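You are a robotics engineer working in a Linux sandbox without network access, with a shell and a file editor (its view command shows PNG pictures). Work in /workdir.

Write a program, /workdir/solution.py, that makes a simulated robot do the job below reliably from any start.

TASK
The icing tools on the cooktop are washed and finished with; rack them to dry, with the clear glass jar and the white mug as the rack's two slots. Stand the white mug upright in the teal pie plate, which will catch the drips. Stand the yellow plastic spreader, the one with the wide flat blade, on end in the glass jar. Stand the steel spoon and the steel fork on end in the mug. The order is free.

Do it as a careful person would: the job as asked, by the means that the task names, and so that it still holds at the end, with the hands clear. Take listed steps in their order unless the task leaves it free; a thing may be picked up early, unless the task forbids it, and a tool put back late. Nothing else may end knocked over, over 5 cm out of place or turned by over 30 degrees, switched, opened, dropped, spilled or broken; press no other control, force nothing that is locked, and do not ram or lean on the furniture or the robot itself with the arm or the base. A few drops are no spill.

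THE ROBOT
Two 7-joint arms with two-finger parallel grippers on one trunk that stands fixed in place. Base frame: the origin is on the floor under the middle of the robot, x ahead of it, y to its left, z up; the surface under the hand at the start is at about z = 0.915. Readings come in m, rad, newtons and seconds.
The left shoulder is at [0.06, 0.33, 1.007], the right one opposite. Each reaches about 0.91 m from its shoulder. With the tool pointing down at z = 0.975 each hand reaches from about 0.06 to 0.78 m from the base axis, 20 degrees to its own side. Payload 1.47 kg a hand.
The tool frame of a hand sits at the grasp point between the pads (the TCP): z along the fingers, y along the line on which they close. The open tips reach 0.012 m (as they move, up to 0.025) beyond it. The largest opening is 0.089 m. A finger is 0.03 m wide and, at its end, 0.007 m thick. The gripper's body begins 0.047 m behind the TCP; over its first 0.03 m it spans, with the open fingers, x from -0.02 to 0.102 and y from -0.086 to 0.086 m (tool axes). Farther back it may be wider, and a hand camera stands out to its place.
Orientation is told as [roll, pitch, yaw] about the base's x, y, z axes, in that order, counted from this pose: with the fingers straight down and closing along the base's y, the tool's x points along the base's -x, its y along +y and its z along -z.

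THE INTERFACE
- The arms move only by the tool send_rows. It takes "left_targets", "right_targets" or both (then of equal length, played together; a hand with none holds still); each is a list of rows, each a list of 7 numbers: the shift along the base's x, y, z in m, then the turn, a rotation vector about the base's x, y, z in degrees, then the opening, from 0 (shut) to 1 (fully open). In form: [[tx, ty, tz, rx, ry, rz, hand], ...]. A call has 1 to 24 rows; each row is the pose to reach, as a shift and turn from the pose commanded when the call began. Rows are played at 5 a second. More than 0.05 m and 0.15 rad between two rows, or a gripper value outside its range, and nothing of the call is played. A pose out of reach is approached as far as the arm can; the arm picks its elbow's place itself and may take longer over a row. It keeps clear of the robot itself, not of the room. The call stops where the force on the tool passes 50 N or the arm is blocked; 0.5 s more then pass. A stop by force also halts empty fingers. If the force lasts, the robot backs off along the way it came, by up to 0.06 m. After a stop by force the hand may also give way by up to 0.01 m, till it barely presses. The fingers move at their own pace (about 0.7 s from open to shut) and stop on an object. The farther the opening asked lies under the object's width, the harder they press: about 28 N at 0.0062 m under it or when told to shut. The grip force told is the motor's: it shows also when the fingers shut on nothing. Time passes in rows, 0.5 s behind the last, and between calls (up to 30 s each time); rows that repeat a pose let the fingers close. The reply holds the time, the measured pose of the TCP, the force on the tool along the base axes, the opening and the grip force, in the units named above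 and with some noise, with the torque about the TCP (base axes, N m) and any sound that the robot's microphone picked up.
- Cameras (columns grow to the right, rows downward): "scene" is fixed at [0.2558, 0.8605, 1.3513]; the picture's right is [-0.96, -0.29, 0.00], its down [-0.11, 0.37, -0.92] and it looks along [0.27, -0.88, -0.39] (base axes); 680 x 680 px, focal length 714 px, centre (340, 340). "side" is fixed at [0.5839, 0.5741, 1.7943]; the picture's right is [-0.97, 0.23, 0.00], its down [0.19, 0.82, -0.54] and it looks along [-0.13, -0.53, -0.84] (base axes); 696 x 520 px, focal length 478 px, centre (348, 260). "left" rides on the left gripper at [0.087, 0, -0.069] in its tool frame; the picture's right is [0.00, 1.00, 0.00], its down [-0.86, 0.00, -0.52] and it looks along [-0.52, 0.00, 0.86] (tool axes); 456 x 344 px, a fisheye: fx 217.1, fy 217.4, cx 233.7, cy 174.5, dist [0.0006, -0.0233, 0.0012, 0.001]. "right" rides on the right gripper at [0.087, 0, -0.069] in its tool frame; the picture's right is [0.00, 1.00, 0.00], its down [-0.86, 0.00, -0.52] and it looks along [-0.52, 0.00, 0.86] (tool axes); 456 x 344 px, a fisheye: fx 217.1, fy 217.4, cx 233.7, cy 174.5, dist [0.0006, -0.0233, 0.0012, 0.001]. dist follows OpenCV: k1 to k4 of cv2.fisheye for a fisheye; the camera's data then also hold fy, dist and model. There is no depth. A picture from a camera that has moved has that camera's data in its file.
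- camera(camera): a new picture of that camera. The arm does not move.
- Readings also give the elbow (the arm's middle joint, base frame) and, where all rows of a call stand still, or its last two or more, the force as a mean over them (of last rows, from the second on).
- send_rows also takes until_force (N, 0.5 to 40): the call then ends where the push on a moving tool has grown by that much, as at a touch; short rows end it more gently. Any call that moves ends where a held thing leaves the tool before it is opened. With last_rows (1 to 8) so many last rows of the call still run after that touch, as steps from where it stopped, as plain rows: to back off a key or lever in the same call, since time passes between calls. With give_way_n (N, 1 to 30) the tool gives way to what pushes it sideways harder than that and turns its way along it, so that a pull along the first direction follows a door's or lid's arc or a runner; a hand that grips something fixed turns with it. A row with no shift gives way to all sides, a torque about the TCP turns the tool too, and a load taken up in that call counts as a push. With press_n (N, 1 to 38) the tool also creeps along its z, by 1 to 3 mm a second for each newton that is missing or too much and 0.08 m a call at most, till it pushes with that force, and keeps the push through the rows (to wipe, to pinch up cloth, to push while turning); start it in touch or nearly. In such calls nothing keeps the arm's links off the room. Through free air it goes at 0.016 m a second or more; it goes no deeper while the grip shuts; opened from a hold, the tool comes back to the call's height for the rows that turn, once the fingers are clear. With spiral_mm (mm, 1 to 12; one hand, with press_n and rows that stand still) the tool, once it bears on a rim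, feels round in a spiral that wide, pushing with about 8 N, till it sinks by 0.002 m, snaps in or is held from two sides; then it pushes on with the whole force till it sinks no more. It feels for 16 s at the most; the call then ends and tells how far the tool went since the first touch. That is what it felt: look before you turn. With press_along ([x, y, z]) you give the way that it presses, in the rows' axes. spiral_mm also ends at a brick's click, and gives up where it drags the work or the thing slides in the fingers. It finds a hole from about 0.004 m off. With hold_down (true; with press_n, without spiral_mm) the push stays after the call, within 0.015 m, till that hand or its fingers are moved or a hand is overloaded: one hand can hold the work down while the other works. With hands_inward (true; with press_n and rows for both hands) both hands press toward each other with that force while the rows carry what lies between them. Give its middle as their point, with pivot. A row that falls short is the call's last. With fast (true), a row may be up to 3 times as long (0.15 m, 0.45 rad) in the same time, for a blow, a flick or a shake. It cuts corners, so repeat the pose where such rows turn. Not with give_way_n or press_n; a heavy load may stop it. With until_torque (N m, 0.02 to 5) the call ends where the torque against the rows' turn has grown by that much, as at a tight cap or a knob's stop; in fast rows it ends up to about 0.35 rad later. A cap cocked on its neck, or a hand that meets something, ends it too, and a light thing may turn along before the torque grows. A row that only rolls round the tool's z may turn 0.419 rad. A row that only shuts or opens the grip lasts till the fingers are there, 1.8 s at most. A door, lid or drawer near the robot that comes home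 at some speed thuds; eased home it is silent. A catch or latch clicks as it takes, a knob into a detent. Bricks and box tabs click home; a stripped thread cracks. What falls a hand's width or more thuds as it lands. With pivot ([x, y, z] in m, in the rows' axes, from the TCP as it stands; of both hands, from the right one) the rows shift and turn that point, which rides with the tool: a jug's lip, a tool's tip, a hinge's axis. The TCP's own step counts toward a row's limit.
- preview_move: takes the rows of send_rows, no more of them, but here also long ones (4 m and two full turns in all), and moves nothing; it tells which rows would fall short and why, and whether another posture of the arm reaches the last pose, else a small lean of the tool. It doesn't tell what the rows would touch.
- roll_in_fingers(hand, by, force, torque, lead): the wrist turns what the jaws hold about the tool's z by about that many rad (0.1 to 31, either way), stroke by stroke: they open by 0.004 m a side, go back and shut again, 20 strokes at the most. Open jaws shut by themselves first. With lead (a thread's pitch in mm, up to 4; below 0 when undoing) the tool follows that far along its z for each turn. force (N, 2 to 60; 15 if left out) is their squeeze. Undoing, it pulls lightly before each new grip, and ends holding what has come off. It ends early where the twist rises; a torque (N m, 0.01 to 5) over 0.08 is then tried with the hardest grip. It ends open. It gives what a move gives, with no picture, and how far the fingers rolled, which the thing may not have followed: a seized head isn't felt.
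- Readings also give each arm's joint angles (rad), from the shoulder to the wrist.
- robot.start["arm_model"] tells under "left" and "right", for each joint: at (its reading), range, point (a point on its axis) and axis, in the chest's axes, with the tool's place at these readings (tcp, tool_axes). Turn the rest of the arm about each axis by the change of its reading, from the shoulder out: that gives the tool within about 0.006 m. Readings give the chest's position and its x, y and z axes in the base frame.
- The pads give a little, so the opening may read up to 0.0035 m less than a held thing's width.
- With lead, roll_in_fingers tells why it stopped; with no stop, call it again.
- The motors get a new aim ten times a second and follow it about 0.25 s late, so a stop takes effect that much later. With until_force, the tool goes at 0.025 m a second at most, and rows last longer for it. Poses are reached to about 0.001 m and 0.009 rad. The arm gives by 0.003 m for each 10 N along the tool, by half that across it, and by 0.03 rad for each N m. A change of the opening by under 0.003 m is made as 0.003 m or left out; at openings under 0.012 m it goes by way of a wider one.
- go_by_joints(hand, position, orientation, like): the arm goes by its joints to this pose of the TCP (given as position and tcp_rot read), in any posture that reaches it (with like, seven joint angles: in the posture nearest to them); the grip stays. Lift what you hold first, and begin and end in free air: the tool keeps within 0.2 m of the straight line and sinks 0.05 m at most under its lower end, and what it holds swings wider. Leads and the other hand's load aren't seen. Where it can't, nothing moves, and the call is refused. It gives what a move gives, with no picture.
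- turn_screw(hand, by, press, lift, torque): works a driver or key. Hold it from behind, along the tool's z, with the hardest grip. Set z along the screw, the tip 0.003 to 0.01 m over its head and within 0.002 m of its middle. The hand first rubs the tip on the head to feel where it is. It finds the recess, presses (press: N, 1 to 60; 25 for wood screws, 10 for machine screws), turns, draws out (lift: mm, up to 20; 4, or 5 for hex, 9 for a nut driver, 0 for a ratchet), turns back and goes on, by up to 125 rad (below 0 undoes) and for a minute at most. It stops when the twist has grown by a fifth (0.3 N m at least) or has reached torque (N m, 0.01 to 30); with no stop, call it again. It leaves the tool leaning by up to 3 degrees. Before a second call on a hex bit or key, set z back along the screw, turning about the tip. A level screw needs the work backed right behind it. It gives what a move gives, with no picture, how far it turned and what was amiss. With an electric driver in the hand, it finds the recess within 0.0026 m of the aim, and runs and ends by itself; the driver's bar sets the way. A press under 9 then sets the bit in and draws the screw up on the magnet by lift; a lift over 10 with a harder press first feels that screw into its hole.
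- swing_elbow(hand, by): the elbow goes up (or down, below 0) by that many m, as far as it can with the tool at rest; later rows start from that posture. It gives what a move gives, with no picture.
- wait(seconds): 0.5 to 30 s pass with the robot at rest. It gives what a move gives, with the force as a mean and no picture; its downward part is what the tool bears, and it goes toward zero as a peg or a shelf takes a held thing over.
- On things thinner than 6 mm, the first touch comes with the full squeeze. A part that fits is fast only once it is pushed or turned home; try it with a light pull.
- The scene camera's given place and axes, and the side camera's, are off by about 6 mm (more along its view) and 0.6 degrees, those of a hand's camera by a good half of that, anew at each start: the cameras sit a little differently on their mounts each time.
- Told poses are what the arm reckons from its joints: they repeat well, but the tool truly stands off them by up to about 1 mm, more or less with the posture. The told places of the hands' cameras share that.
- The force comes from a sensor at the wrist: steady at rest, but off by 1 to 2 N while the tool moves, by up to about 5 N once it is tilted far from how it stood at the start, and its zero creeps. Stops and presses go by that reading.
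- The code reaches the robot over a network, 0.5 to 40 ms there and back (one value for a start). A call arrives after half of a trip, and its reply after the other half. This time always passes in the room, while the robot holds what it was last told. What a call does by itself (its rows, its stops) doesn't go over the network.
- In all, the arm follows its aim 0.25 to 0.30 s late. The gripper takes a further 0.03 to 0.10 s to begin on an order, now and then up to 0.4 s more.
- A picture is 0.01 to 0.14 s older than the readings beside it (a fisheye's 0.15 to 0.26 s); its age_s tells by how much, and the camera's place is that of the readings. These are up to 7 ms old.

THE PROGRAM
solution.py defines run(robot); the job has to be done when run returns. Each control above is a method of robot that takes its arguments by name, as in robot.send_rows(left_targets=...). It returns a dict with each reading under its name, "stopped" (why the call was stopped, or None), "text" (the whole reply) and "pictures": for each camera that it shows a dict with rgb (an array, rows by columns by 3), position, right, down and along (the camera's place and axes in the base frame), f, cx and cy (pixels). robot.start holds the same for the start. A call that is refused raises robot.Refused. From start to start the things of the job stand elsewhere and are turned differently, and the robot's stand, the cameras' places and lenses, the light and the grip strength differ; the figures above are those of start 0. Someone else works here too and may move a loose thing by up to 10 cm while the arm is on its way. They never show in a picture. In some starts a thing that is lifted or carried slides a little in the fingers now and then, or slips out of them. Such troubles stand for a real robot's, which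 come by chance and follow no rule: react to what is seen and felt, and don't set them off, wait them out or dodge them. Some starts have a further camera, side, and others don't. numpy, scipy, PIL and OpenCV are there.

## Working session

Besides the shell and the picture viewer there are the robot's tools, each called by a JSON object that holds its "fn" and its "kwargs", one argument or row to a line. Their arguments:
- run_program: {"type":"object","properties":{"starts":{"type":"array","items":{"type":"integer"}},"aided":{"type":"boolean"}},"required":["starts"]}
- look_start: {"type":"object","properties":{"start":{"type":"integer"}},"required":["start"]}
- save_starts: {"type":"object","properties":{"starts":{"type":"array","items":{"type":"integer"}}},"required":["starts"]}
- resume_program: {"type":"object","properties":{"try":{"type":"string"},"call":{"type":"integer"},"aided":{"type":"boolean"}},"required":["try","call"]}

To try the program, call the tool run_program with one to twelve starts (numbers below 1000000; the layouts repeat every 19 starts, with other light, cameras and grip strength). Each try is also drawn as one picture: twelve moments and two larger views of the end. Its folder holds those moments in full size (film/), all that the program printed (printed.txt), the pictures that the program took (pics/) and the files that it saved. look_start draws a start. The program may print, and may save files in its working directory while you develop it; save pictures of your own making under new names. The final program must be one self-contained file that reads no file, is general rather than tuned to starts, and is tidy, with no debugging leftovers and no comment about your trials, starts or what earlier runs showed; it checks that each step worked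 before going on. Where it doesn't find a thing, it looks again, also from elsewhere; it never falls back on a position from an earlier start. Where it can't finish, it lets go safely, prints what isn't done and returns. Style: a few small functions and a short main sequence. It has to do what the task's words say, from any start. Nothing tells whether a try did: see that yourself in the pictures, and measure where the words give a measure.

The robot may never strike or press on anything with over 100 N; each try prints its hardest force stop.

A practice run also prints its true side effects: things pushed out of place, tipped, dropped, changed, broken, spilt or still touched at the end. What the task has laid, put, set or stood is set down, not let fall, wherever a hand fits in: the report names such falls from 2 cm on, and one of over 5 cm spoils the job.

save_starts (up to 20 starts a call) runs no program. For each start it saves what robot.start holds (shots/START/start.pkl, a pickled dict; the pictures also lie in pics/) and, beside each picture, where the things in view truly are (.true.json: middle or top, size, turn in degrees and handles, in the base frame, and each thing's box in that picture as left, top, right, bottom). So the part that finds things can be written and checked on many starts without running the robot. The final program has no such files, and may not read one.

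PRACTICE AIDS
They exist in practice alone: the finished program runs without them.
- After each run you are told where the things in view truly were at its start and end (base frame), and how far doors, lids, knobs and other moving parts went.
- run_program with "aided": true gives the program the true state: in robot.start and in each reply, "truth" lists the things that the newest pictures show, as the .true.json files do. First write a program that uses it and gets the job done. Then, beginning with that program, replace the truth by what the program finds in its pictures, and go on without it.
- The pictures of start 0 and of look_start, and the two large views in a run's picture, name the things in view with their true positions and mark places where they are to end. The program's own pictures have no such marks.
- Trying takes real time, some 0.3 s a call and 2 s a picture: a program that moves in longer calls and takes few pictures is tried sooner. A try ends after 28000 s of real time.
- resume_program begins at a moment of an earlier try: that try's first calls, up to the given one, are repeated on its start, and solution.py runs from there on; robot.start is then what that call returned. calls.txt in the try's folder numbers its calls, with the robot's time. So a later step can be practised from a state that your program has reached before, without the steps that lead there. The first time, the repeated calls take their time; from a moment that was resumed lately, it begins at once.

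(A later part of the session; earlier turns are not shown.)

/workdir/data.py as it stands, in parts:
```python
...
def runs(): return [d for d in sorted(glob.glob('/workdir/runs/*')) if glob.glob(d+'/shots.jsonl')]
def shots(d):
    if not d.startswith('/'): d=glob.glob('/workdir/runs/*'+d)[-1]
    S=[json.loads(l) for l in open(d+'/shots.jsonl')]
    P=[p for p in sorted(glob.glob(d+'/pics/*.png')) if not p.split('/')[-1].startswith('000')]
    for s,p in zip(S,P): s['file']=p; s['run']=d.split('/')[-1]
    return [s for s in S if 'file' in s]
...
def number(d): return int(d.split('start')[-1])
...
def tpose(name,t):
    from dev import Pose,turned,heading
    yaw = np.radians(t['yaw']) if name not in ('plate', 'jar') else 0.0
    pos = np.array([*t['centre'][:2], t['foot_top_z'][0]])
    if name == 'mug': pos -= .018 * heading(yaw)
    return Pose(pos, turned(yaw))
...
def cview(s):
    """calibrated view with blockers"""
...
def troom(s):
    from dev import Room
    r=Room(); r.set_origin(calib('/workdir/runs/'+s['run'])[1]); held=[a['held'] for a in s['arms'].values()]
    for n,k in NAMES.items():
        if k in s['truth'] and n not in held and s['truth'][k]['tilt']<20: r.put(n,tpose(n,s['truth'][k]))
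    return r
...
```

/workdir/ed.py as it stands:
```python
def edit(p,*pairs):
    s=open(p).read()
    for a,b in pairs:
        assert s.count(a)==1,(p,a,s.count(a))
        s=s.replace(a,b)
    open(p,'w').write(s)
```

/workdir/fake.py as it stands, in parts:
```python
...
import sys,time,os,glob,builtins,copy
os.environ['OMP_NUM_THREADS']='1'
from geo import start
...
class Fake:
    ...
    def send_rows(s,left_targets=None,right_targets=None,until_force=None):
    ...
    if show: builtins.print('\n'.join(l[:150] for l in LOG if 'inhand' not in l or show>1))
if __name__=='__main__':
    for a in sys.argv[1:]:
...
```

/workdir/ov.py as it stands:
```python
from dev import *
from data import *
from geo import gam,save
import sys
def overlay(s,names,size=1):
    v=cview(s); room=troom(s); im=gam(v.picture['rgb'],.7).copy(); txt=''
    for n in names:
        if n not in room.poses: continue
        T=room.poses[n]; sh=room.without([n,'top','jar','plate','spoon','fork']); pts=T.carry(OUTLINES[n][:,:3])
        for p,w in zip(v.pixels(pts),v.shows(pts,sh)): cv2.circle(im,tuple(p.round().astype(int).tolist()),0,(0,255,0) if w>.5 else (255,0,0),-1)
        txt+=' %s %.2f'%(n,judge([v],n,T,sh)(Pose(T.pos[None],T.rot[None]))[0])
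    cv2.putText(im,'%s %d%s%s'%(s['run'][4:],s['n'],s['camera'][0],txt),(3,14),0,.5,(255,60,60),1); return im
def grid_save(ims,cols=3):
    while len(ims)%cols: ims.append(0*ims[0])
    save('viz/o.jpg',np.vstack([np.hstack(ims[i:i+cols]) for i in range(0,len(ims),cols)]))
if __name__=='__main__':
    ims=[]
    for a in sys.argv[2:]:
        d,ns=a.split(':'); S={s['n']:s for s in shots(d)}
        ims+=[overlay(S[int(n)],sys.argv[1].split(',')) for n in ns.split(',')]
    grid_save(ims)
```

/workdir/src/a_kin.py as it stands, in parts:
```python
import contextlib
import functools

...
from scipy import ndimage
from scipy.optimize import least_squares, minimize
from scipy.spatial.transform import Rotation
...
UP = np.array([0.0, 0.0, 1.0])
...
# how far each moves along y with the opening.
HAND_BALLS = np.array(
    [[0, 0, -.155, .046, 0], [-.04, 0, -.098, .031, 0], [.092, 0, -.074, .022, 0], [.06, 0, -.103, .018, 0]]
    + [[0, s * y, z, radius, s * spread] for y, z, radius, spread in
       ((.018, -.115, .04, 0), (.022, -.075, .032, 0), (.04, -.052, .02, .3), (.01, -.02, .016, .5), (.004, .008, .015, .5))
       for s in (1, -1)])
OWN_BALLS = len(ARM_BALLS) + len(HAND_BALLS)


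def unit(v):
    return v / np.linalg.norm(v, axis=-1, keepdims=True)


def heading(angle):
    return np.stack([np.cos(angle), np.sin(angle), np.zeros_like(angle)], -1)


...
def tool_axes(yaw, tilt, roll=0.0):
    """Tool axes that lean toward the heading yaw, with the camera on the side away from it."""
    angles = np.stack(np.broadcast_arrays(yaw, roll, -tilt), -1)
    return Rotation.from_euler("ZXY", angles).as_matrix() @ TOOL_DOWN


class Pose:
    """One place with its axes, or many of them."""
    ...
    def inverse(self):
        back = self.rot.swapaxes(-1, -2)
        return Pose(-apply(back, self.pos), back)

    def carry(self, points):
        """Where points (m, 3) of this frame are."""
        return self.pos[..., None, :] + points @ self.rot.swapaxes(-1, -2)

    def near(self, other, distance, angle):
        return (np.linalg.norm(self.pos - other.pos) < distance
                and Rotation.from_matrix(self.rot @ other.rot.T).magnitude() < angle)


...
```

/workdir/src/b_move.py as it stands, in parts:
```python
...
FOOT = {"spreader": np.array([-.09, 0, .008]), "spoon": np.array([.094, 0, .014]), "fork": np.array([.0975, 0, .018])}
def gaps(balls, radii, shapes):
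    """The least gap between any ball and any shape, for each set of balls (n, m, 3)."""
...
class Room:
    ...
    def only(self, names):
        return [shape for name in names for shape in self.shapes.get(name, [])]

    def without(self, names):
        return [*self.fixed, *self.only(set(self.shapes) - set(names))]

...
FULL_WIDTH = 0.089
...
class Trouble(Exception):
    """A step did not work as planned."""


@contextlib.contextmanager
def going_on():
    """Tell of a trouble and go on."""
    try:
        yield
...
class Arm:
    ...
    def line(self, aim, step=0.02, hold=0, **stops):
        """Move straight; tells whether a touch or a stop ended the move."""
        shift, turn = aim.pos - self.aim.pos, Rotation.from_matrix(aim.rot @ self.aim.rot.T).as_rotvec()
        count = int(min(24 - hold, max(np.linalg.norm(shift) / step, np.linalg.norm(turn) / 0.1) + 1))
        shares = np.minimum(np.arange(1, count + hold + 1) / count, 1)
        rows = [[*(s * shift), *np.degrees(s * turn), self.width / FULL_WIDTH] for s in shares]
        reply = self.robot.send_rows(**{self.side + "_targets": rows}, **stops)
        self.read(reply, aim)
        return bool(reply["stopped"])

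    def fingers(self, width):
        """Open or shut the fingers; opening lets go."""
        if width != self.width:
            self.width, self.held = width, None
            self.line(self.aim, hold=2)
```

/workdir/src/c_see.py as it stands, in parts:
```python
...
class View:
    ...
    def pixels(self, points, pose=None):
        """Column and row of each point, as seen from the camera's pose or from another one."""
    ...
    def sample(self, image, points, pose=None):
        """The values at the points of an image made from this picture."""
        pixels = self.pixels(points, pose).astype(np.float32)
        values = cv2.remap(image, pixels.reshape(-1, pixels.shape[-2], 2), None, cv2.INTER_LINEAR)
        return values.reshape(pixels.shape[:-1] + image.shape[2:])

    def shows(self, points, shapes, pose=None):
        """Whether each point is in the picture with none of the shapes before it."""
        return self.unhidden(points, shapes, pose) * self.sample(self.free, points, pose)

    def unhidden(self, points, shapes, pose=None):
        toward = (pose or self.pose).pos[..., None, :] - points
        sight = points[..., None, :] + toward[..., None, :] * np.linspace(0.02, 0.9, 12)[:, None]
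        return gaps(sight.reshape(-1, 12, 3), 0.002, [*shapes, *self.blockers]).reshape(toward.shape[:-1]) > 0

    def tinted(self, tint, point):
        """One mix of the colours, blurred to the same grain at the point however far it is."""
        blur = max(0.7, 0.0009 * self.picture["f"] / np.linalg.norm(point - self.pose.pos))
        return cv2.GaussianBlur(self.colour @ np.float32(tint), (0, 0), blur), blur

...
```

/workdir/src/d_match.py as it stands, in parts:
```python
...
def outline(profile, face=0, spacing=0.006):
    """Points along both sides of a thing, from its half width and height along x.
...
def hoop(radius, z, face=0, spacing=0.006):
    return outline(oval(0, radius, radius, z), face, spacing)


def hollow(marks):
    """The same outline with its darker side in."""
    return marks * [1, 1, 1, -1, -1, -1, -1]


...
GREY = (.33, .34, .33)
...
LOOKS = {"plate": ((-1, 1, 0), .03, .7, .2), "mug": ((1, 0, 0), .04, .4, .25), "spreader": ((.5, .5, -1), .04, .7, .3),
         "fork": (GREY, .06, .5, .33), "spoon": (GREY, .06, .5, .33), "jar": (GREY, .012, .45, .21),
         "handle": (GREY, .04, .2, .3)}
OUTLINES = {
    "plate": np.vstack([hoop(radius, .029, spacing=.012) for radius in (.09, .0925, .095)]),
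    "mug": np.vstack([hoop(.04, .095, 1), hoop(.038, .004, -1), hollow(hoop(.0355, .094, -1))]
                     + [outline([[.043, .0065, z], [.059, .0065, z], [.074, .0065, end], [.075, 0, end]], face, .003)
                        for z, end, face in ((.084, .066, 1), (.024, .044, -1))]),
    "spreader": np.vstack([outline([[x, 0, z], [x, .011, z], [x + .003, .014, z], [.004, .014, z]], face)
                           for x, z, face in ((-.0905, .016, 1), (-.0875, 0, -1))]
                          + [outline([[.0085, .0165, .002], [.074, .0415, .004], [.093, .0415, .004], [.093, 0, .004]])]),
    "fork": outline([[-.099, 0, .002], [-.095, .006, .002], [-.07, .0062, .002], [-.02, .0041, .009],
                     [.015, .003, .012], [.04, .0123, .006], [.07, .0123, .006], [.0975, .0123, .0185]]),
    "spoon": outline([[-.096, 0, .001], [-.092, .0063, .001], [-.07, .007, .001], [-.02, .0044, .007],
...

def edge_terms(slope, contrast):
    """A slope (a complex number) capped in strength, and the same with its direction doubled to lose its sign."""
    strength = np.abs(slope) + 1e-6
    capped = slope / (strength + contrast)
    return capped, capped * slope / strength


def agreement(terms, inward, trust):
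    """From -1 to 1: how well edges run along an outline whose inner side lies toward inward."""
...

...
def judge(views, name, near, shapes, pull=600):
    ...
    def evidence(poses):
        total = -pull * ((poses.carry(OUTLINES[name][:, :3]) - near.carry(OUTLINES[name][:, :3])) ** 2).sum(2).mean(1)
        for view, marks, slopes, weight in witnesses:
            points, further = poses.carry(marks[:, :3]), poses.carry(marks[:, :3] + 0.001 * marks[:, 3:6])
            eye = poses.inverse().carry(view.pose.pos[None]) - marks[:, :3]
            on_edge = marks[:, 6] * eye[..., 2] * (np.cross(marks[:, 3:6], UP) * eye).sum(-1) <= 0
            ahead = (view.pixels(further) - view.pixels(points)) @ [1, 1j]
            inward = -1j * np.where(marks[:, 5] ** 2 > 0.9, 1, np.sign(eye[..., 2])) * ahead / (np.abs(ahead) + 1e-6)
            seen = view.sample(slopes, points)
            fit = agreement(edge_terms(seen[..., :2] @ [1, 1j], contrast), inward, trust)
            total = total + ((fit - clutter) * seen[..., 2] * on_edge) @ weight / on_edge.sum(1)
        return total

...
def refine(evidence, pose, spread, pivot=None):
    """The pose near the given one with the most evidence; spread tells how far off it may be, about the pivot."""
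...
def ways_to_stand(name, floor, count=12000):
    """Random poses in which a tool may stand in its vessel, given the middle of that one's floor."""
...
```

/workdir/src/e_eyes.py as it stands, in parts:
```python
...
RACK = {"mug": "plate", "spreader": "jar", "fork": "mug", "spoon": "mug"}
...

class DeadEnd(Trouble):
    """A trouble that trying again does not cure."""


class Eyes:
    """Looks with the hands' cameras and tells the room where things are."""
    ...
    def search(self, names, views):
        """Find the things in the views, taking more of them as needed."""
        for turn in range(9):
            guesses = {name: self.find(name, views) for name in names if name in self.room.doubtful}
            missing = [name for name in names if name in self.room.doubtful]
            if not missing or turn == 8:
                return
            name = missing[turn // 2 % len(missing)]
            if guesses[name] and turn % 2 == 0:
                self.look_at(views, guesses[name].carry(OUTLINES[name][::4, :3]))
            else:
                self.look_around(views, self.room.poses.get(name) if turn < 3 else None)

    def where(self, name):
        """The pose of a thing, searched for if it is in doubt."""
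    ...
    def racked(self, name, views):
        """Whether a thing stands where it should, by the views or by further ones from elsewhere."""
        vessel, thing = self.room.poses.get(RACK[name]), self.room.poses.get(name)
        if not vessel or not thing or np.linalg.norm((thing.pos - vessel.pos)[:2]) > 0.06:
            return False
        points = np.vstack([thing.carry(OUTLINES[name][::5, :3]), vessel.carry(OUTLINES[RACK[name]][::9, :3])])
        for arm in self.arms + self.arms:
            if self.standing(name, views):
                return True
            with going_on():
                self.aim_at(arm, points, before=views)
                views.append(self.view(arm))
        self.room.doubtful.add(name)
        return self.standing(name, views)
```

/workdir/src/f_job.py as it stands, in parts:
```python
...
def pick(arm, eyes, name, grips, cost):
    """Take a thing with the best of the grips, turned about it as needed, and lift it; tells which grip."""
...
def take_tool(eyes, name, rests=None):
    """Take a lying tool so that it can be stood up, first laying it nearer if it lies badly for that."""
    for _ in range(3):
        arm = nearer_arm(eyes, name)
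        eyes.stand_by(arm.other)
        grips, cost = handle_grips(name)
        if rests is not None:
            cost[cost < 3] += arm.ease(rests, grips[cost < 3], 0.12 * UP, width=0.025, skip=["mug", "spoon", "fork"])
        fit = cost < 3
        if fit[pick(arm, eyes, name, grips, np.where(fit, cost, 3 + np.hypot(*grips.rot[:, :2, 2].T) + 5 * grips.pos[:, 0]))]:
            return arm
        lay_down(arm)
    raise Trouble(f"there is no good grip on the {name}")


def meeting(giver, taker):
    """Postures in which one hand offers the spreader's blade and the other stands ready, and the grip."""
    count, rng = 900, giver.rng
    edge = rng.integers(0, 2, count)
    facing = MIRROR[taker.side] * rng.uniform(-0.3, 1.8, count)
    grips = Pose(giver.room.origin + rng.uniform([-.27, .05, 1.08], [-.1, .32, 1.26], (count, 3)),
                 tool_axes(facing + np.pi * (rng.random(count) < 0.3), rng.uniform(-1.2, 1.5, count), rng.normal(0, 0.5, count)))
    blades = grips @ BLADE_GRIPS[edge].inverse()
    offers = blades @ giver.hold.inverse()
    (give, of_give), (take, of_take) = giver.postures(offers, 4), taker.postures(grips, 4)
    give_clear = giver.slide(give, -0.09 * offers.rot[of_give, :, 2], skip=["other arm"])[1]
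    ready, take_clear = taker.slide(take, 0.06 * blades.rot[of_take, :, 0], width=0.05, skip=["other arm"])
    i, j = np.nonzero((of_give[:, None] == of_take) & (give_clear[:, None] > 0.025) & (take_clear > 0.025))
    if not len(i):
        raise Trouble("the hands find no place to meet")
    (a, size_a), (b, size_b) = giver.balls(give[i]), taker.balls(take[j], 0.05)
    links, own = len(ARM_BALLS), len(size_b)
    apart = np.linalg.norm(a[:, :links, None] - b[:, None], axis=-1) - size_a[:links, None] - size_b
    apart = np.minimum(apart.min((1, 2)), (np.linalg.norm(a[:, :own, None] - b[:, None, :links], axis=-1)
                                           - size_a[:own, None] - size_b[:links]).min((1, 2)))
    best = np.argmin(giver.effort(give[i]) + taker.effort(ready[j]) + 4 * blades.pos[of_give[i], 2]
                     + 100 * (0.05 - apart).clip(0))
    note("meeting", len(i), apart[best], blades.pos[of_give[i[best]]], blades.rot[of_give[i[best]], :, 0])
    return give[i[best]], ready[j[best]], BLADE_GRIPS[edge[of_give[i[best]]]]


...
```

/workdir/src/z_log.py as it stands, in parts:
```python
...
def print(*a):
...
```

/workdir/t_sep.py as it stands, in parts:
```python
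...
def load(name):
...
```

```bash
cd /workdir && cat data.py dev.py; python3 - <<'E'
from ov import *
S={s['n']:s for s in shots('013_start32')}
grid_save([overlay(S[n],['mug']) for n in (110,111,113,115,118,120,177,178,180)])
E
```

```text
"""Recorded pictures with truth."""
import json,glob
import numpy as np
from geo import loadpic
NAMES = {'mug': 'mug', 'plate': 'pie plate', 'jar': 'glass jar', 'spreader': 'plastic spreader', 'spoon': 'spoon', 'fork': 'fork'}
def runs(): return [d for d in sorted(glob.glob('/workdir/runs/*')) if glob.glob(d+'/shots.jsonl')]
def shots(d):
    if not d.startswith('/'): d=glob.glob('/workdir/runs/*'+d)[-1]
    S=[json.loads(l) for l in open(d+'/shots.jsonl')]
    P=[p for p in sorted(glob.glob(d+'/pics/*.png')) if not p.split('/')[-1].startswith('000')]
    for s,p in zip(S,P): s['file']=p; s['run']=d.split('/')[-1]
    return [s for s in S if 'file' in s]
def view(s):
    v=loadpic(s['file'])
    if s['camera'] in ('left','right'): v['gap']=s['arms'][s['camera']]['gap']
    return v
def mk(s):
    from dev import View
    return View(loadpic(s['file']),s['camera'],s['arms'][s['camera']]['gap'])
def first_views(d,n=5):
    from dev import View
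    V=[View(loadpic(d+f'/pics/000_{k}.png'),k,.0888) for k in('left','right')]
    return V+[mk(s) for s in [s for s in shots(d) if s['tag']=='survey' and s['camera']!='scene'][:n]]
def number(d): return int(d.split('start')[-1])
import functools
def tpose(name,t):
    from dev import Pose,turned,heading
    yaw = np.radians(t['yaw']) if name not in ('plate', 'jar') else 0.0
    pos = np.array([*t['centre'][:2], t['foot_top_z'][0]])
    if name == 'mug': pos -= .018 * heading(yaw)
    return Pose(pos, turned(yaw))
@functools.cache
def calib(d):
    from dev import find_cooktop,calibrate
    V=first_views(d); from truths import origin; return calibrate(V,origin(number(d))+.003)
def cview(s):
    """calibrated view with blockers"""
    from dev import Arm,Pose,ball_shapes,Room,BALLS
    v=mk(s); v.pose=v.pose@calib('/workdir/runs/'+s['run'])[0][s['camera']]; B=[]
    for side,a in s['arms'].items():
        arm=Arm.__new__(Arm); arm.side=side; arm.q=np.array(a['q']); arm.gap=a['gap']; arm.held=a['held']; arm.hold=Pose(a['hold'][0],np.array(a['hold'][1])) if a['held'] else Pose([0,0,0])
        sh=arm.shapes(0)
        if side!=s['camera']: B+=list(sh[:29])
    v.blockers=B; return v
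def troom(s):
    from dev import Room
    r=Room(); r.set_origin(calib('/workdir/runs/'+s['run'])[1]); held=[a['held'] for a in s['arms'].values()]
    for n,k in NAMES.items():
        if k in s['truth'] and n not in held and s['truth'][k]['tilt']<20: r.put(n,tpose(n,s['truth'][k]))
    return r
def err(p,t):
    d=t.rot.T@(p.pos-t.pos)*1000; R=t.rot.T@p.rot
    return d[0],d[1],np.degrees(np.arctan2(R[1,0],R[0,0]))

def eyes_at(s):
    """Eyes in the recorded state, with true poses."""
    from dev import Eyes,Arm,Pose
    e=Eyes.__new__(Eyes); e.room=troom(s); e.doubtful=set(); e.arms=[]
    for side,a in s['arms'].items():
        arm=Arm.__new__(Arm); arm.side=side; arm.q=np.array(a['q']); arm.gap=a['gap']; arm.held=a['held']; arm.hold=Pose(a['hold'][0],np.array(a['hold'][1])) if a['held'] else Pose([0,0,0])
        arm.at=Pose(a['pos'],np.array(a['rot'])); arm.room=e.room; e.arms.append(arm)
    e.arms[0].other,e.arms[1].other=e.arms[1],e.arms[0]
    return e
import glob,sys,time
for f in sorted(glob.glob('/workdir/src/[a-e]_*.py')): exec(compile(open(f).read(),f,'exec'))
from geo import start,gam,save,loadpic,hit
from truths import truth,origin
np.set_printoptions(precision=4,suppress=True,linewidth=160)
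NOTES=[]
def note(*a): NOTES.append(' '.join(map(str,a)))
```

View /workdir/viz/o.jpg

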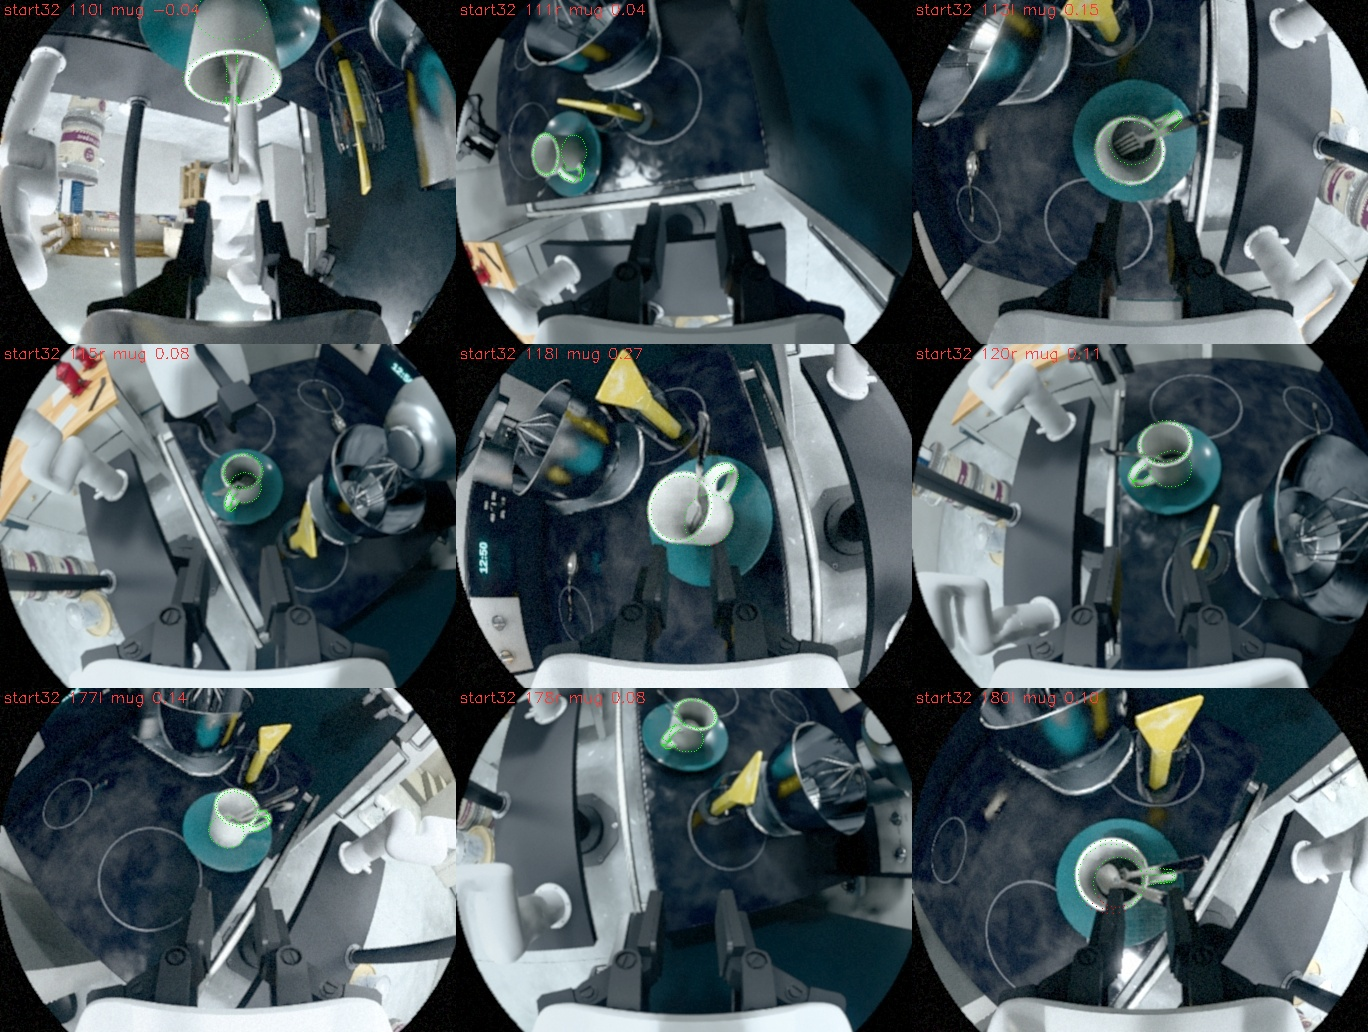

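```bash
cd /workdir && cat > t_stand.py <<'E'
import sys,os,pickle
os.environ['OMP_NUM_THREADS']='1'
from dev import *
from data import *
# sets of views of the mug in the plate, with how many tools stand in it
def cases():
    out=[]
    for d in runs():
        if d.split('/')[-1][:3] not in('011','012','013'): continue
        S=shots(d); 
        for i,s in enumerate(S):
            T=s['truth']
            if not all(k in T for k in('mug','pie plate','fork','spoon')): continue
            if any(a['held'] for a in s['arms'].values()): continue
            if np.linalg.norm(np.subtract(T['mug']['centre'],T['pie plate']['centre'])[:2])>.04: continue
            inside=[n for n in('fork','spoon') if T[n]['centre'][2]>.98 and np.linalg.norm(np.subtract(T[n]['centre'],T['pie plate']['centre'])[:2])<.06]
            v=cview(s); m=tpose('mug',T['mug'])
            if v.shows(m.pos+np.array([[0,0,.095],[0,0,.16]]),troom(s).fixed).min()<.5 or np.linalg.norm(v.pose.pos-m.pos)>.42: continue
            out.append((s,inside))
    return out
if __name__=='__main__':
    C=cases(); pickle.dump(C,open('stand_cases.pkl','wb')); print(len(C),[sum(len(c[1])==k for c in C) for k in range(3)])
E
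time python3 t_stand.py
```

```text
110 [35, 33, 42]
real	0m11.482s
user	0m9.851s
sys	0m0.844s
```

```bash
cd /workdir && cat > t_stand2.py <<'E'
import sys,os,pickle,itertools
os.environ['OMP_NUM_THREADS']='1'
from dev import *
from data import *
C=pickle.load(open('stand_cases.pkl','rb'))
def judge2(views, marks, look, near, shapes, mouth):
    tint, contrast, trust, clutter = look
    W=[]
    for view in views:
        eye = near.inverse().carry(view.pose.pos[None])[0]
        image, blur = view.tinted(tint, near.pos)
        slopes = np.dstack([*np.gradient(image * np.float32(2.5 * blur))[::-1], view.free])
        weight = min(1, 0.25 / np.linalg.norm(eye)) ** 2 * view.unhidden(near.carry(marks[:, :3]), shapes)
        W.append((view,slopes,weight))
    def evidence(poses):
        out=[]
        for view, slopes, weight in W:
            points, further = poses.carry(marks[:, :3]), poses.carry(marks[:, :3] + 0.001 * marks[:, 3:6])
            eye = poses.inverse().carry(view.pose.pos[None]) - marks[:, :3]
            on_edge = np.ones(points.shape[:2],bool)
            if mouth is not None:
                share = (mouth[2] - points[..., 2:]) / (view.pose.pos[2] - points[..., 2:])
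                on_edge &= (share[...,0] < 0) | (np.linalg.norm(points + share * (view.pose.pos - points) - mouth, axis=-1) < 0.035)
            ahead = (view.pixels(further) - view.pixels(points)) @ [1, 1j]
            inward = -1j * np.where(marks[:, 5] ** 2 > 0.9, 1, np.sign(eye[..., 2])) * ahead / (np.abs(ahead) + 1e-6)
            seen = view.sample(slopes, points)
            fit = agreement(edge_terms(seen[..., :2] @ [1, 1j], contrast), inward, trust)
            out.append(((fit - clutter) * seen[..., 2] * on_edge) @ weight / on_edge.sum(1))
        return np.sum(out,0)
    return evidence
F=OUTLINES['fork']
V={'now':(OUTLINES['handle'],LOOKS['handle'],0),
   'neck':(F[F[:,0]<.03],(GREY,.04,0,.3),1),
   'neck.02':(F[F[:,0]<.03],(GREY,.02,0,.3),1),
   'all':(F,(GREY,.04,0,.3),1),
   'all.25':(F,(GREY,.04,0,.25),1)}
groups=[(k,[c[0] for c in g]) for k,g in itertools.groupby(C,lambda c:(c[0]['run'],tuple(c[1])))]
part=int(sys.argv[1])
for (run,inside),S in groups[part::2]:
    s=S[-1]; room=troom(s); mug=room.poses['mug']; views=[cview(x) for x in S]
    row=f'{len(inside)} {run} n={len(S)}'
    tries=ways_to_stand('fork',mug.pos+.006*UP); tip=-FOOT['fork'][None]
    if inside: c=np.array(s['truth']['fork']['centre']); d=unit((c-mug.pos)*[1,1,0])
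    else: d=heading(np.array(float(number(run))))
    tries=tries[np.linalg.norm((tries.carry(tip)[:,0]-mug.pos-.03*d)[:,:2],axis=1)<.06]
    for k,(marks,look,m) in V.items():
        sh=room.without(['top','jar','plate','spoon','fork','spreader']+(['mug'] if m else []))
        row+=' | '+k
        for n in sorted({min(2,len(S)),min(3,len(S)),min(6,len(S))}):
            seen=judge2(views[:n],marks,look,tries[0],sh,mug.pos+.095*UP if m else None)
            sc=np.concatenate([seen(tries[j:j+1000]) for j in range(0,len(tries.pos),1000)])
            row+=' %.2f'%refine(seen,tries[sc.argmax()],[0.001, 0.002, 0.002, 0.2, 0.02, 0.02])[1]
    print(row,flush=True)
E
time (python3 t_stand2.py 0 > o1.txt & python3 t_stand2.py 1 > o2.txt; wait); sort o1.txt o2.txt | cut -c1-150
```

```text
0 011_start13 n=5 | now 0.15 -0.01 -0.59 | neck 0.25 0.17 -0.44 | neck.02 0.36 0.30 -0.23 | all 0.25 0.17 -0.45 | all.25 0.31 0.28 -0.18
0 011_start15 n=2 | now 0.12 | neck 0.18 | neck.02 0.31 | all 0.18 | all.25 0.26
0 011_start16 n=1 | now 0.01 | neck 0.04 | neck.02 0.06 | all 0.07 | all.25 0.09
0 011_start18 n=2 | now 0.01 | neck -0.05 | neck.02 -0.01 | all -0.05 | all.25 -0.02
0 011_start30 n=3 | now 0.17 -0.13 | neck 0.05 -0.34 | neck.02 0.14 -0.00 | all 0.05 -0.34 | all.25 0.13 -0.21
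0 011_start8 n=2 | now 0.13 | neck 0.22 | neck.02 0.46 | all 0.20 | all.25 0.27
0 012_start13 n=1 | now -0.00 | neck 0.05 | neck.02 0.09 | all 0.05 | all.25 0.07
0 012_start19 n=2 | now 0.01 | neck 0.01 | neck.02 0.02 | all 0.02 | all.25 0.04
0 012_start21 n=2 | now 0.08 | neck 0.15 | neck.02 0.25 | all 0.15 | all.25 0.23
0 012_start22 n=1 | now 0.03 | neck 0.03 | neck.02 0.03 | all 0.03 | all.25 0.03
0 012_start23 n=1 | now 0.35 | neck 0.34 | neck.02 0.41 | all 0.35 | all.25 0.40
0 012_start24 n=1 | now -0.00 | neck 0.03 | neck.02 0.06 | all 0.03 | all.25 0.06
0 012_start25 n=1 | now 0.10 | neck 0.11 | neck.02 0.12 | all 0.11 | all.25 0.13
0 013_start20 n=2 | now -0.08 | neck -0.09 | neck.02 -0.01 | all -0.11 | all.25 -0.02
0 013_start21 n=2 | now -0.03 | neck 0.12 | neck.02 0.23 | all 0.12 | all.25 0.21
0 013_start22 n=1 | now 0.17 | neck 0.21 | neck.02 0.24 | all 0.21 | all.25 0.24
0 013_start26 n=2 | now -0.04 | neck 0.01 | neck.02 0.04 | all 0.00 | all.25 0.08
0 013_start27 n=1 | now 0.29 | neck 0.38 | neck.02 0.45 | all 0.38 | all.25 0.43
0 013_start31 n=2 | now -0.19 | neck 0.09 | neck.02 0.22 | all -0.11 | all.25 -0.02
0 013_start32 n=1 | now 0.02 | neck -0.02 | neck.02 0.05 | all -0.02 | all.25 0.01
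1 011_start10 n=1 | now 0.20 | neck 0.42 | neck.02 0.51 | all 0.40 | all.25 0.45
1 011_start13 n=1 | now 0.48 | neck 0.44 | neck.02 0.52 | all 0.25 | all.25 0.30
1 011_start14 n=1 | now 0.41 | neck 0.46 | neck.02 0.51 | all 0.39 | all.25 0.44
1 011_start15 n=1 | now 0.19 | neck 0.33 | neck.02 0.42 | all 0.21 | all.25 0.26
1 011_start16 n=1 | now 0.40 | neck 0.36 | neck.02 0.43 | all 0.36 | all.25 0.41
1 011_start18 n=1 | now 0.39 | neck 0.33 | neck.02 0.39 | all 0.33 | all.25 0.38
1 011_start30 n=2 | now 0.39 | neck 0.61 | neck.02 0.69 | all 0.59 | all.25 0.66
1 011_start8 n=1 | now 0.35 | neck 0.47 | neck.02 0.53 | all 0.47 | all.25 0.52
1 012_start13 n=1 | now 0.23 | neck 0.32 | neck.02 0.44 | all 0.31 | all.25 0.36
1 012_start19 n=1 | now 0.42 | neck 0.41 | neck.02 0.46 | all 0.42 | all.25 0.47
1 012_start21 n=4 | now 0.63 0.70 0.76 | neck 0.48 0.61 0.58 | neck.02 0.57 0.81 0.71 | all 0.45 0.51 0.57 | all.25 0.55 0.64 0.72
1 012_start22 n=1 | now 0.31 | neck 0.38 | neck.02 0.45 | all 0.39 | all.25 0.44
1 012_start23 n=1 | now 0.53 | neck 0.51 | neck.02 0.58 | all 0.23 | all.25 0.28
1 012_start24 n=1 | now 0.27 | neck 0.37 | neck.02 0.44 | all 0.30 | all.25 0.35
1 012_start25 n=1 | now 0.40 | neck 0.48 | neck.02 0.56 | all 0.44 | all.25 0.49
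1 013_start20 n=1 | now 0.27 | neck 0.31 | neck.02 0.37 | all 0.24 | all.25 0.29
1 013_start21 n=1 | now 0.39 | neck 0.46 | neck.02 0.53 | all 0.45 | all.25 0.50
1 013_start22 n=2 | now 0.21 | neck 0.17 | neck.02 0.29 | all 0.14 | all.25 0.22
1 013_start26 n=1 | now 0.39 | neck 0.45 | neck.02 0.51 | all 0.43 | all.25 0.48
1 013_start27 n=1 | now 0.42 | neck 0.39 | neck.02 0.46 | all 0.34 | all.25 0.39
1 013_start29 n=1 | now 0.28 | neck 0.37 | neck.02 0.47 | all 0.35 | all.25 0.40
1 013_start31 n=1 | now 0.36 | neck 0.43 | neck.02 0.53 | all 0.39 | all.25 0.44
1 013_start32 n=6 | now 0.15 0.15 -0.31 | neck 0.27 0.32 0.10 | neck.02 0.42 0.48 0.31 | all 0.31 0.23 0.02 | all.25 0.41 0.38 0.30
2 011_start10 n=2 | now 0.26 | neck 0.41 | neck.02 0.55 | all 0.45 | all.25 0.55
2 011_start13 n=3 | now 0.28 0.28 | neck 0.27 0.47 | neck.02 0.39 0.48 | all 0.21 0.13 | all.25 0.31 0.27
2 011_start14 n=2 | now 0.57 | neck 0.51 | neck.02 0.68 | all 0.40 | all.25 0.50
2 011_start15 n=3 | now 0.27 0.44 | neck 0.50 0.73 | neck.02 0.64 0.94 | all 0.49 0.46 | all.25 0.59 0.61
2 011_start16 n=2 | now 0.56 | neck 0.56 | neck.02 0.73 | all 0.49 | all.25 0.59
2 011_start18 n=1 | now 0.40 | neck 0.52 | neck.02 0.59 | all 0.46 | all.25 0.51
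2 011_start30 n=1 | now 0.32 | neck 0.41 | neck.02 0.47 | all 0.41 | all.25 0.46
2 011_start8 n=2 | now 0.61 | neck 0.49 | neck.02 0.65 | all 0.37 | all.25 0.46
2 012_start13 n=2 | now 0.41 | neck 0.58 | neck.02 0.75 | all 0.34 | all.25 0.43
2 012_start19 n=1 | now 0.42 | neck 0.32 | neck.02 0.42 | all 0.29 | all.25 0.34
2 012_start21 n=1 | now 0.34 | neck 0.40 | neck.02 0.48 | all 0.37 | all.25 0.42
2 012_start22 n=1 | now 0.41 | neck 0.42 | neck.02 0.50 | all 0.39 | all.25 0.44
2 012_start23 n=1 | now 0.42 | neck 0.44 | neck.02 0.54 | all 0.34 | all.25 0.39
2 012_start24 n=2 | now 0.33 | neck 0.51 | neck.02 0.75 | all 0.43 | all.25 0.53
2 012_start25 n=2 | now 0.65 | neck 0.65 | neck.02 0.80 | all 0.55 | all.25 0.64
2 013_start20 n=1 | now 0.37 | neck 0.49 | neck.02 0.56 | all 0.41 | all.25 0.46
2 013_start21 n=1 | now 0.43 | neck 0.45 | neck.02 0.52 | all 0.36 | all.25 0.41
2 013_start22 n=2 | now 0.53 | neck 0.57 | neck.02 0.68 | all 0.48 | all.25 0.58
2 013_start26 n=1 | now 0.46 | neck 0.46 | neck.02 0.52 | all 0.43 | all.25 0.48
2 013_start27 n=2 | now 0.67 | neck 0.60 | neck.02 0.76 | all 0.50 | all.25 0.60
2 013_start29 n=2 | now 0.34 | neck 0.48 | neck.02 0.57 | all 0.51 | all.25 0.60
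2 013_start31 n=2 | now 0.29 | neck 0.44 | neck.02 0.86 | all 0.37 | all.25 0.47
2 013_start32 n=5 | now 0.13 0.38 -0.07 | neck 0.38 0.53 0.24 | neck.02 0.57 0.77 0.51 | all 0.24 0.36 0.17 | all.25 0.34 0.51 0.39
real	0m25.654s
user	0m46.114s
sys	0m2.492s
```

```bash
cd /workdir && awk 'length>120 && !/^ *note\(/{print FILENAME":"FNR": "length": "$0}' src/[a-f]_*.py; cat ed.py; python3 -m pyflakes --version 2>&1 | head -1; python3 -m pycodestyle --version 2>&1 | head -1
```

```text
src/a_kin.py:34: 124:        ((.018, -.115, .04, 0), (.022, -.075, .032, 0), (.04, -.052, .02, .3), (.01, -.02, .016, .5), (.004, .008, .015, .5))
src/d_match.py:50: 122:                           + [outline([[.0085, .0165, .002], [.074, .0415, .004], [.093, .0415, .004], [.093, 0, .004]])]),
src/d_match.py:55: 122:     "jar": np.vstack([hoop(.0345, .005, -1), hoop(.03, .009, 1), hollow(hoop(.026, .023, -1)), hollow(hoop(.027, .135))])}
src/e_eyes.py:131: 130:         if name != "plate" and (gaps(pose.carry(OUTLINES[name][:, :3])[:, None], 0.002, self.room.only(others)) < 0).mean() > 0.3:
src/e_eyes.py:136: 121:         """Note a thing if the views show it anywhere on the cooktop; else gives any pose that is worth a closer look."""
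src/e_eyes.py:210: 122:         points = np.vstack([held.carry(OUTLINES["spreader"][::5, :3]), self.where("jar").carry(OUTLINES["jar"][::9, :3])])
src/f_job.py:139: 126:         if fit[pick(arm, eyes, name, grips, np.where(fit, cost, 3 + np.hypot(*grips.rot[:, :2, 2].T) + 5 * grips.pos[:, 0]))]:
src/f_job.py:151: 129:                  tool_axes(facing + np.pi * (rng.random(count) < 0.3), rng.uniform(-1.2, 1.5, count), rng.normal(0, 0.5, count)))
def edit(p,*pairs):
    s=open(p).read()
    for a,b in pairs:
        assert s.count(a)==1,(p,a,s.count(a))
        s=s.replace(a,b)
    open(p,'w').write(s)
python3.13: No module named pyflakes
python3.13: No module named pycodestyle
```

```bash
cd /workdir && cp -r src old/src_013 && python3 - <<'E'
from ed import edit
edit('src/a_kin.py',
('import contextlib\n','''"""Racks the icing tools: the mug in the pie plate, the spreader in the jar, the spoon and the fork in the mug.

The hands' cameras find the kitchen by its burner rings and the things by their outlines. The arms are kept off
everything by a model made of balls and blocks. Lengths are in metres, angles in radians."""
import contextlib
'''),
('least_squares, minimize','least_squares'),
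('''HAND_BALLS = np.array(
    [[0, 0, -.155, .046, 0], [-.04, 0, -.098, .031, 0], [.092, 0, -.074, .022, 0], [.06, 0, -.103, .018, 0]]
    + [[0, s * y, z, radius, s * spread] for y, z, radius, spread in
       ((.018, -.115, .04, 0), (.022, -.075, .032, 0), (.04, -.052, .02, .3), (.01, -.02, .016, .5), (.004, .008, .015, .5))
       for s in (1, -1)])
''','''HAND_BALLS = np.array(
    [[0, 0, -.155, .046, 0], [-.04, 0, -.098, .031, 0], [.092, 0, -.074, .022, 0], [.06, 0, -.103, .018, 0]]
    + [[0, s * y, z, radius, s * spread]
       for y, z, radius, spread in ((.018, -.115, .04, 0), (.022, -.075, .032, 0), (.04, -.052, .02, .3),
                                    (.01, -.02, .016, .5), (.004, .008, .015, .5))
       for s in (1, -1)])
'''))
edit('src/b_move.py',
('''    """A step did not work as planned."""

''','''    """A step did not work as planned."""


class DeadEnd(Trouble):
    """A trouble that trying again does not cure."""

'''),
('''        reply = self.robot.send_rows(**{self.side + "_targets": rows}, **stops)
''','''        try:
            reply = self.robot.send_rows(**{self.side + "_targets": rows}, **stops)
        except self.robot.Refused as refusal:
            raise Trouble(f"the {self.side} arm refuses a move: {refusal}")
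'''),
('self.width, self.held = width, None','self.width, self.held = min(width, FULL_WIDTH), None'))
edit('src/d_match.py',
('''    "spreader": np.vstack([outline([[x, 0, z], [x, .011, z], [x + .003, .014, z], [.004, .014, z]], face)
                           for x, z, face in ((-.0905, .016, 1), (-.0875, 0, -1))]
                          + [outline([[.0085, .0165, .002], [.074, .0415, .004], [.093, .0415, .004], [.093, 0, .004]])]),
''','''    "spreader": np.vstack(
        [outline([[x, 0, z], [x, .011, z], [x + .003, .014, z], [.004, .014, z]], face)
         for x, z, face in ((-.0905, .016, 1), (-.0875, 0, -1))]
        + [outline([[.0085, .0165, .002], [.074, .0415, .004], [.093, .0415, .004], [.093, 0, .004]])]),
'''),
('''    "jar": np.vstack([hoop(.0345, .005, -1), hoop(.03, .009, 1), hollow(hoop(.026, .023, -1)), hollow(hoop(.027, .135))])}
''','''    "jar": np.vstack([hoop(.0345, .005, -1), hoop(.03, .009, 1),
                      hollow(hoop(.026, .023, -1)), hollow(hoop(.027, .135))])}
'''),
('''def edge_terms(''','''def outline_points(name, pose, every=1):
    return pose.carry(OUTLINES[name][::every, :3])


def edge_terms('''),
('''((poses.carry(OUTLINES[name][:, :3]) - near.carry(OUTLINES[name][:, :3])) ** 2)''','''((outline_points(name, poses) - outline_points(name, near)) ** 2)'''))
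edit('src/e_eyes.py',
('''class DeadEnd(Trouble):
    """A trouble that trying again does not cure."""


''',''),
('''        if name != "plate" and (gaps(pose.carry(OUTLINES[name][:, :3])[:, None], 0.002, self.room.only(others)) < 0).mean() > 0.3:
''','''        overlap = (gaps(outline_points(name, pose)[:, None], 0.002, self.room.only(others)) < 0).mean()
        if name != "plate" and overlap > 0.3:
'''),
('"""Note a thing if the views show it anywhere on the cooktop; else gives any pose that is worth a closer look."""','"""Note a thing if the views show it anywhere on the cooktop; else gives any pose worth a closer look."""'),
('guesses[name].carry(OUTLINES[name][::4, :3])','outline_points(name, guesses[name], 4)'),
('np.vstack([held.carry(OUTLINES["spreader"][::5, :3]), self.where("jar").carry(OUTLINES["jar"][::9, :3])])','np.vstack([outline_points("spreader", held, 5), outline_points("jar", self.where("jar"), 9)])'),
('np.vstack([thing.carry(OUTLINES[name][::5, :3]), vessel.carry(OUTLINES[RACK[name]][::9, :3])])','np.vstack([outline_points(name, thing, 5), outline_points(RACK[name], vessel, 9)])'))
edit('src/f_job.py',
('''        fit = cost < 3
        if fit[pick(arm, eyes, name, grips, np.where(fit, cost, 3 + np.hypot(*grips.rot[:, :2, 2].T) + 5 * grips.pos[:, 0]))]:
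''','''        good, makeshift = cost < 3, 3 + np.hypot(*grips.rot[:, :2, 2].T) + 5 * grips.pos[:, 0]
        if good[pick(arm, eyes, name, grips, np.where(good, cost, makeshift))]:
'''),
('''    grips = Pose(giver.room.origin + rng.uniform([-.27, .05, 1.08], [-.1, .32, 1.26], (count, 3)),
                 tool_axes(facing + np.pi * (rng.random(count) < 0.3), rng.uniform(-1.2, 1.5, count), rng.normal(0, 0.5, count)))
''','''    places = giver.room.origin + rng.uniform([-.27, .05, 1.08], [-.1, .32, 1.26], (count, 3))
    facing += np.pi * (rng.random(count) < 0.3)
    grips = Pose(places, tool_axes(facing, rng.uniform(-1.2, 1.5, count), rng.normal(0, 0.5, count)))
'''))
E
awk 'length>120 && !/^ *note\(/{print FILENAME":"FNR": "length": "$0}' src/[a-f]_*.py; ./mk.sh && ./fk.sh 0 2 | head
```

```text
0 None  sim 196 cpu 11 lifts 5 minclear 0.005 high 1.17 1.25 1.15 1.13 []
2 None  sim 233 cpu 14 lifts 7 minclear 0.007 high 1.18 1.22 1.15 1.13 []
```

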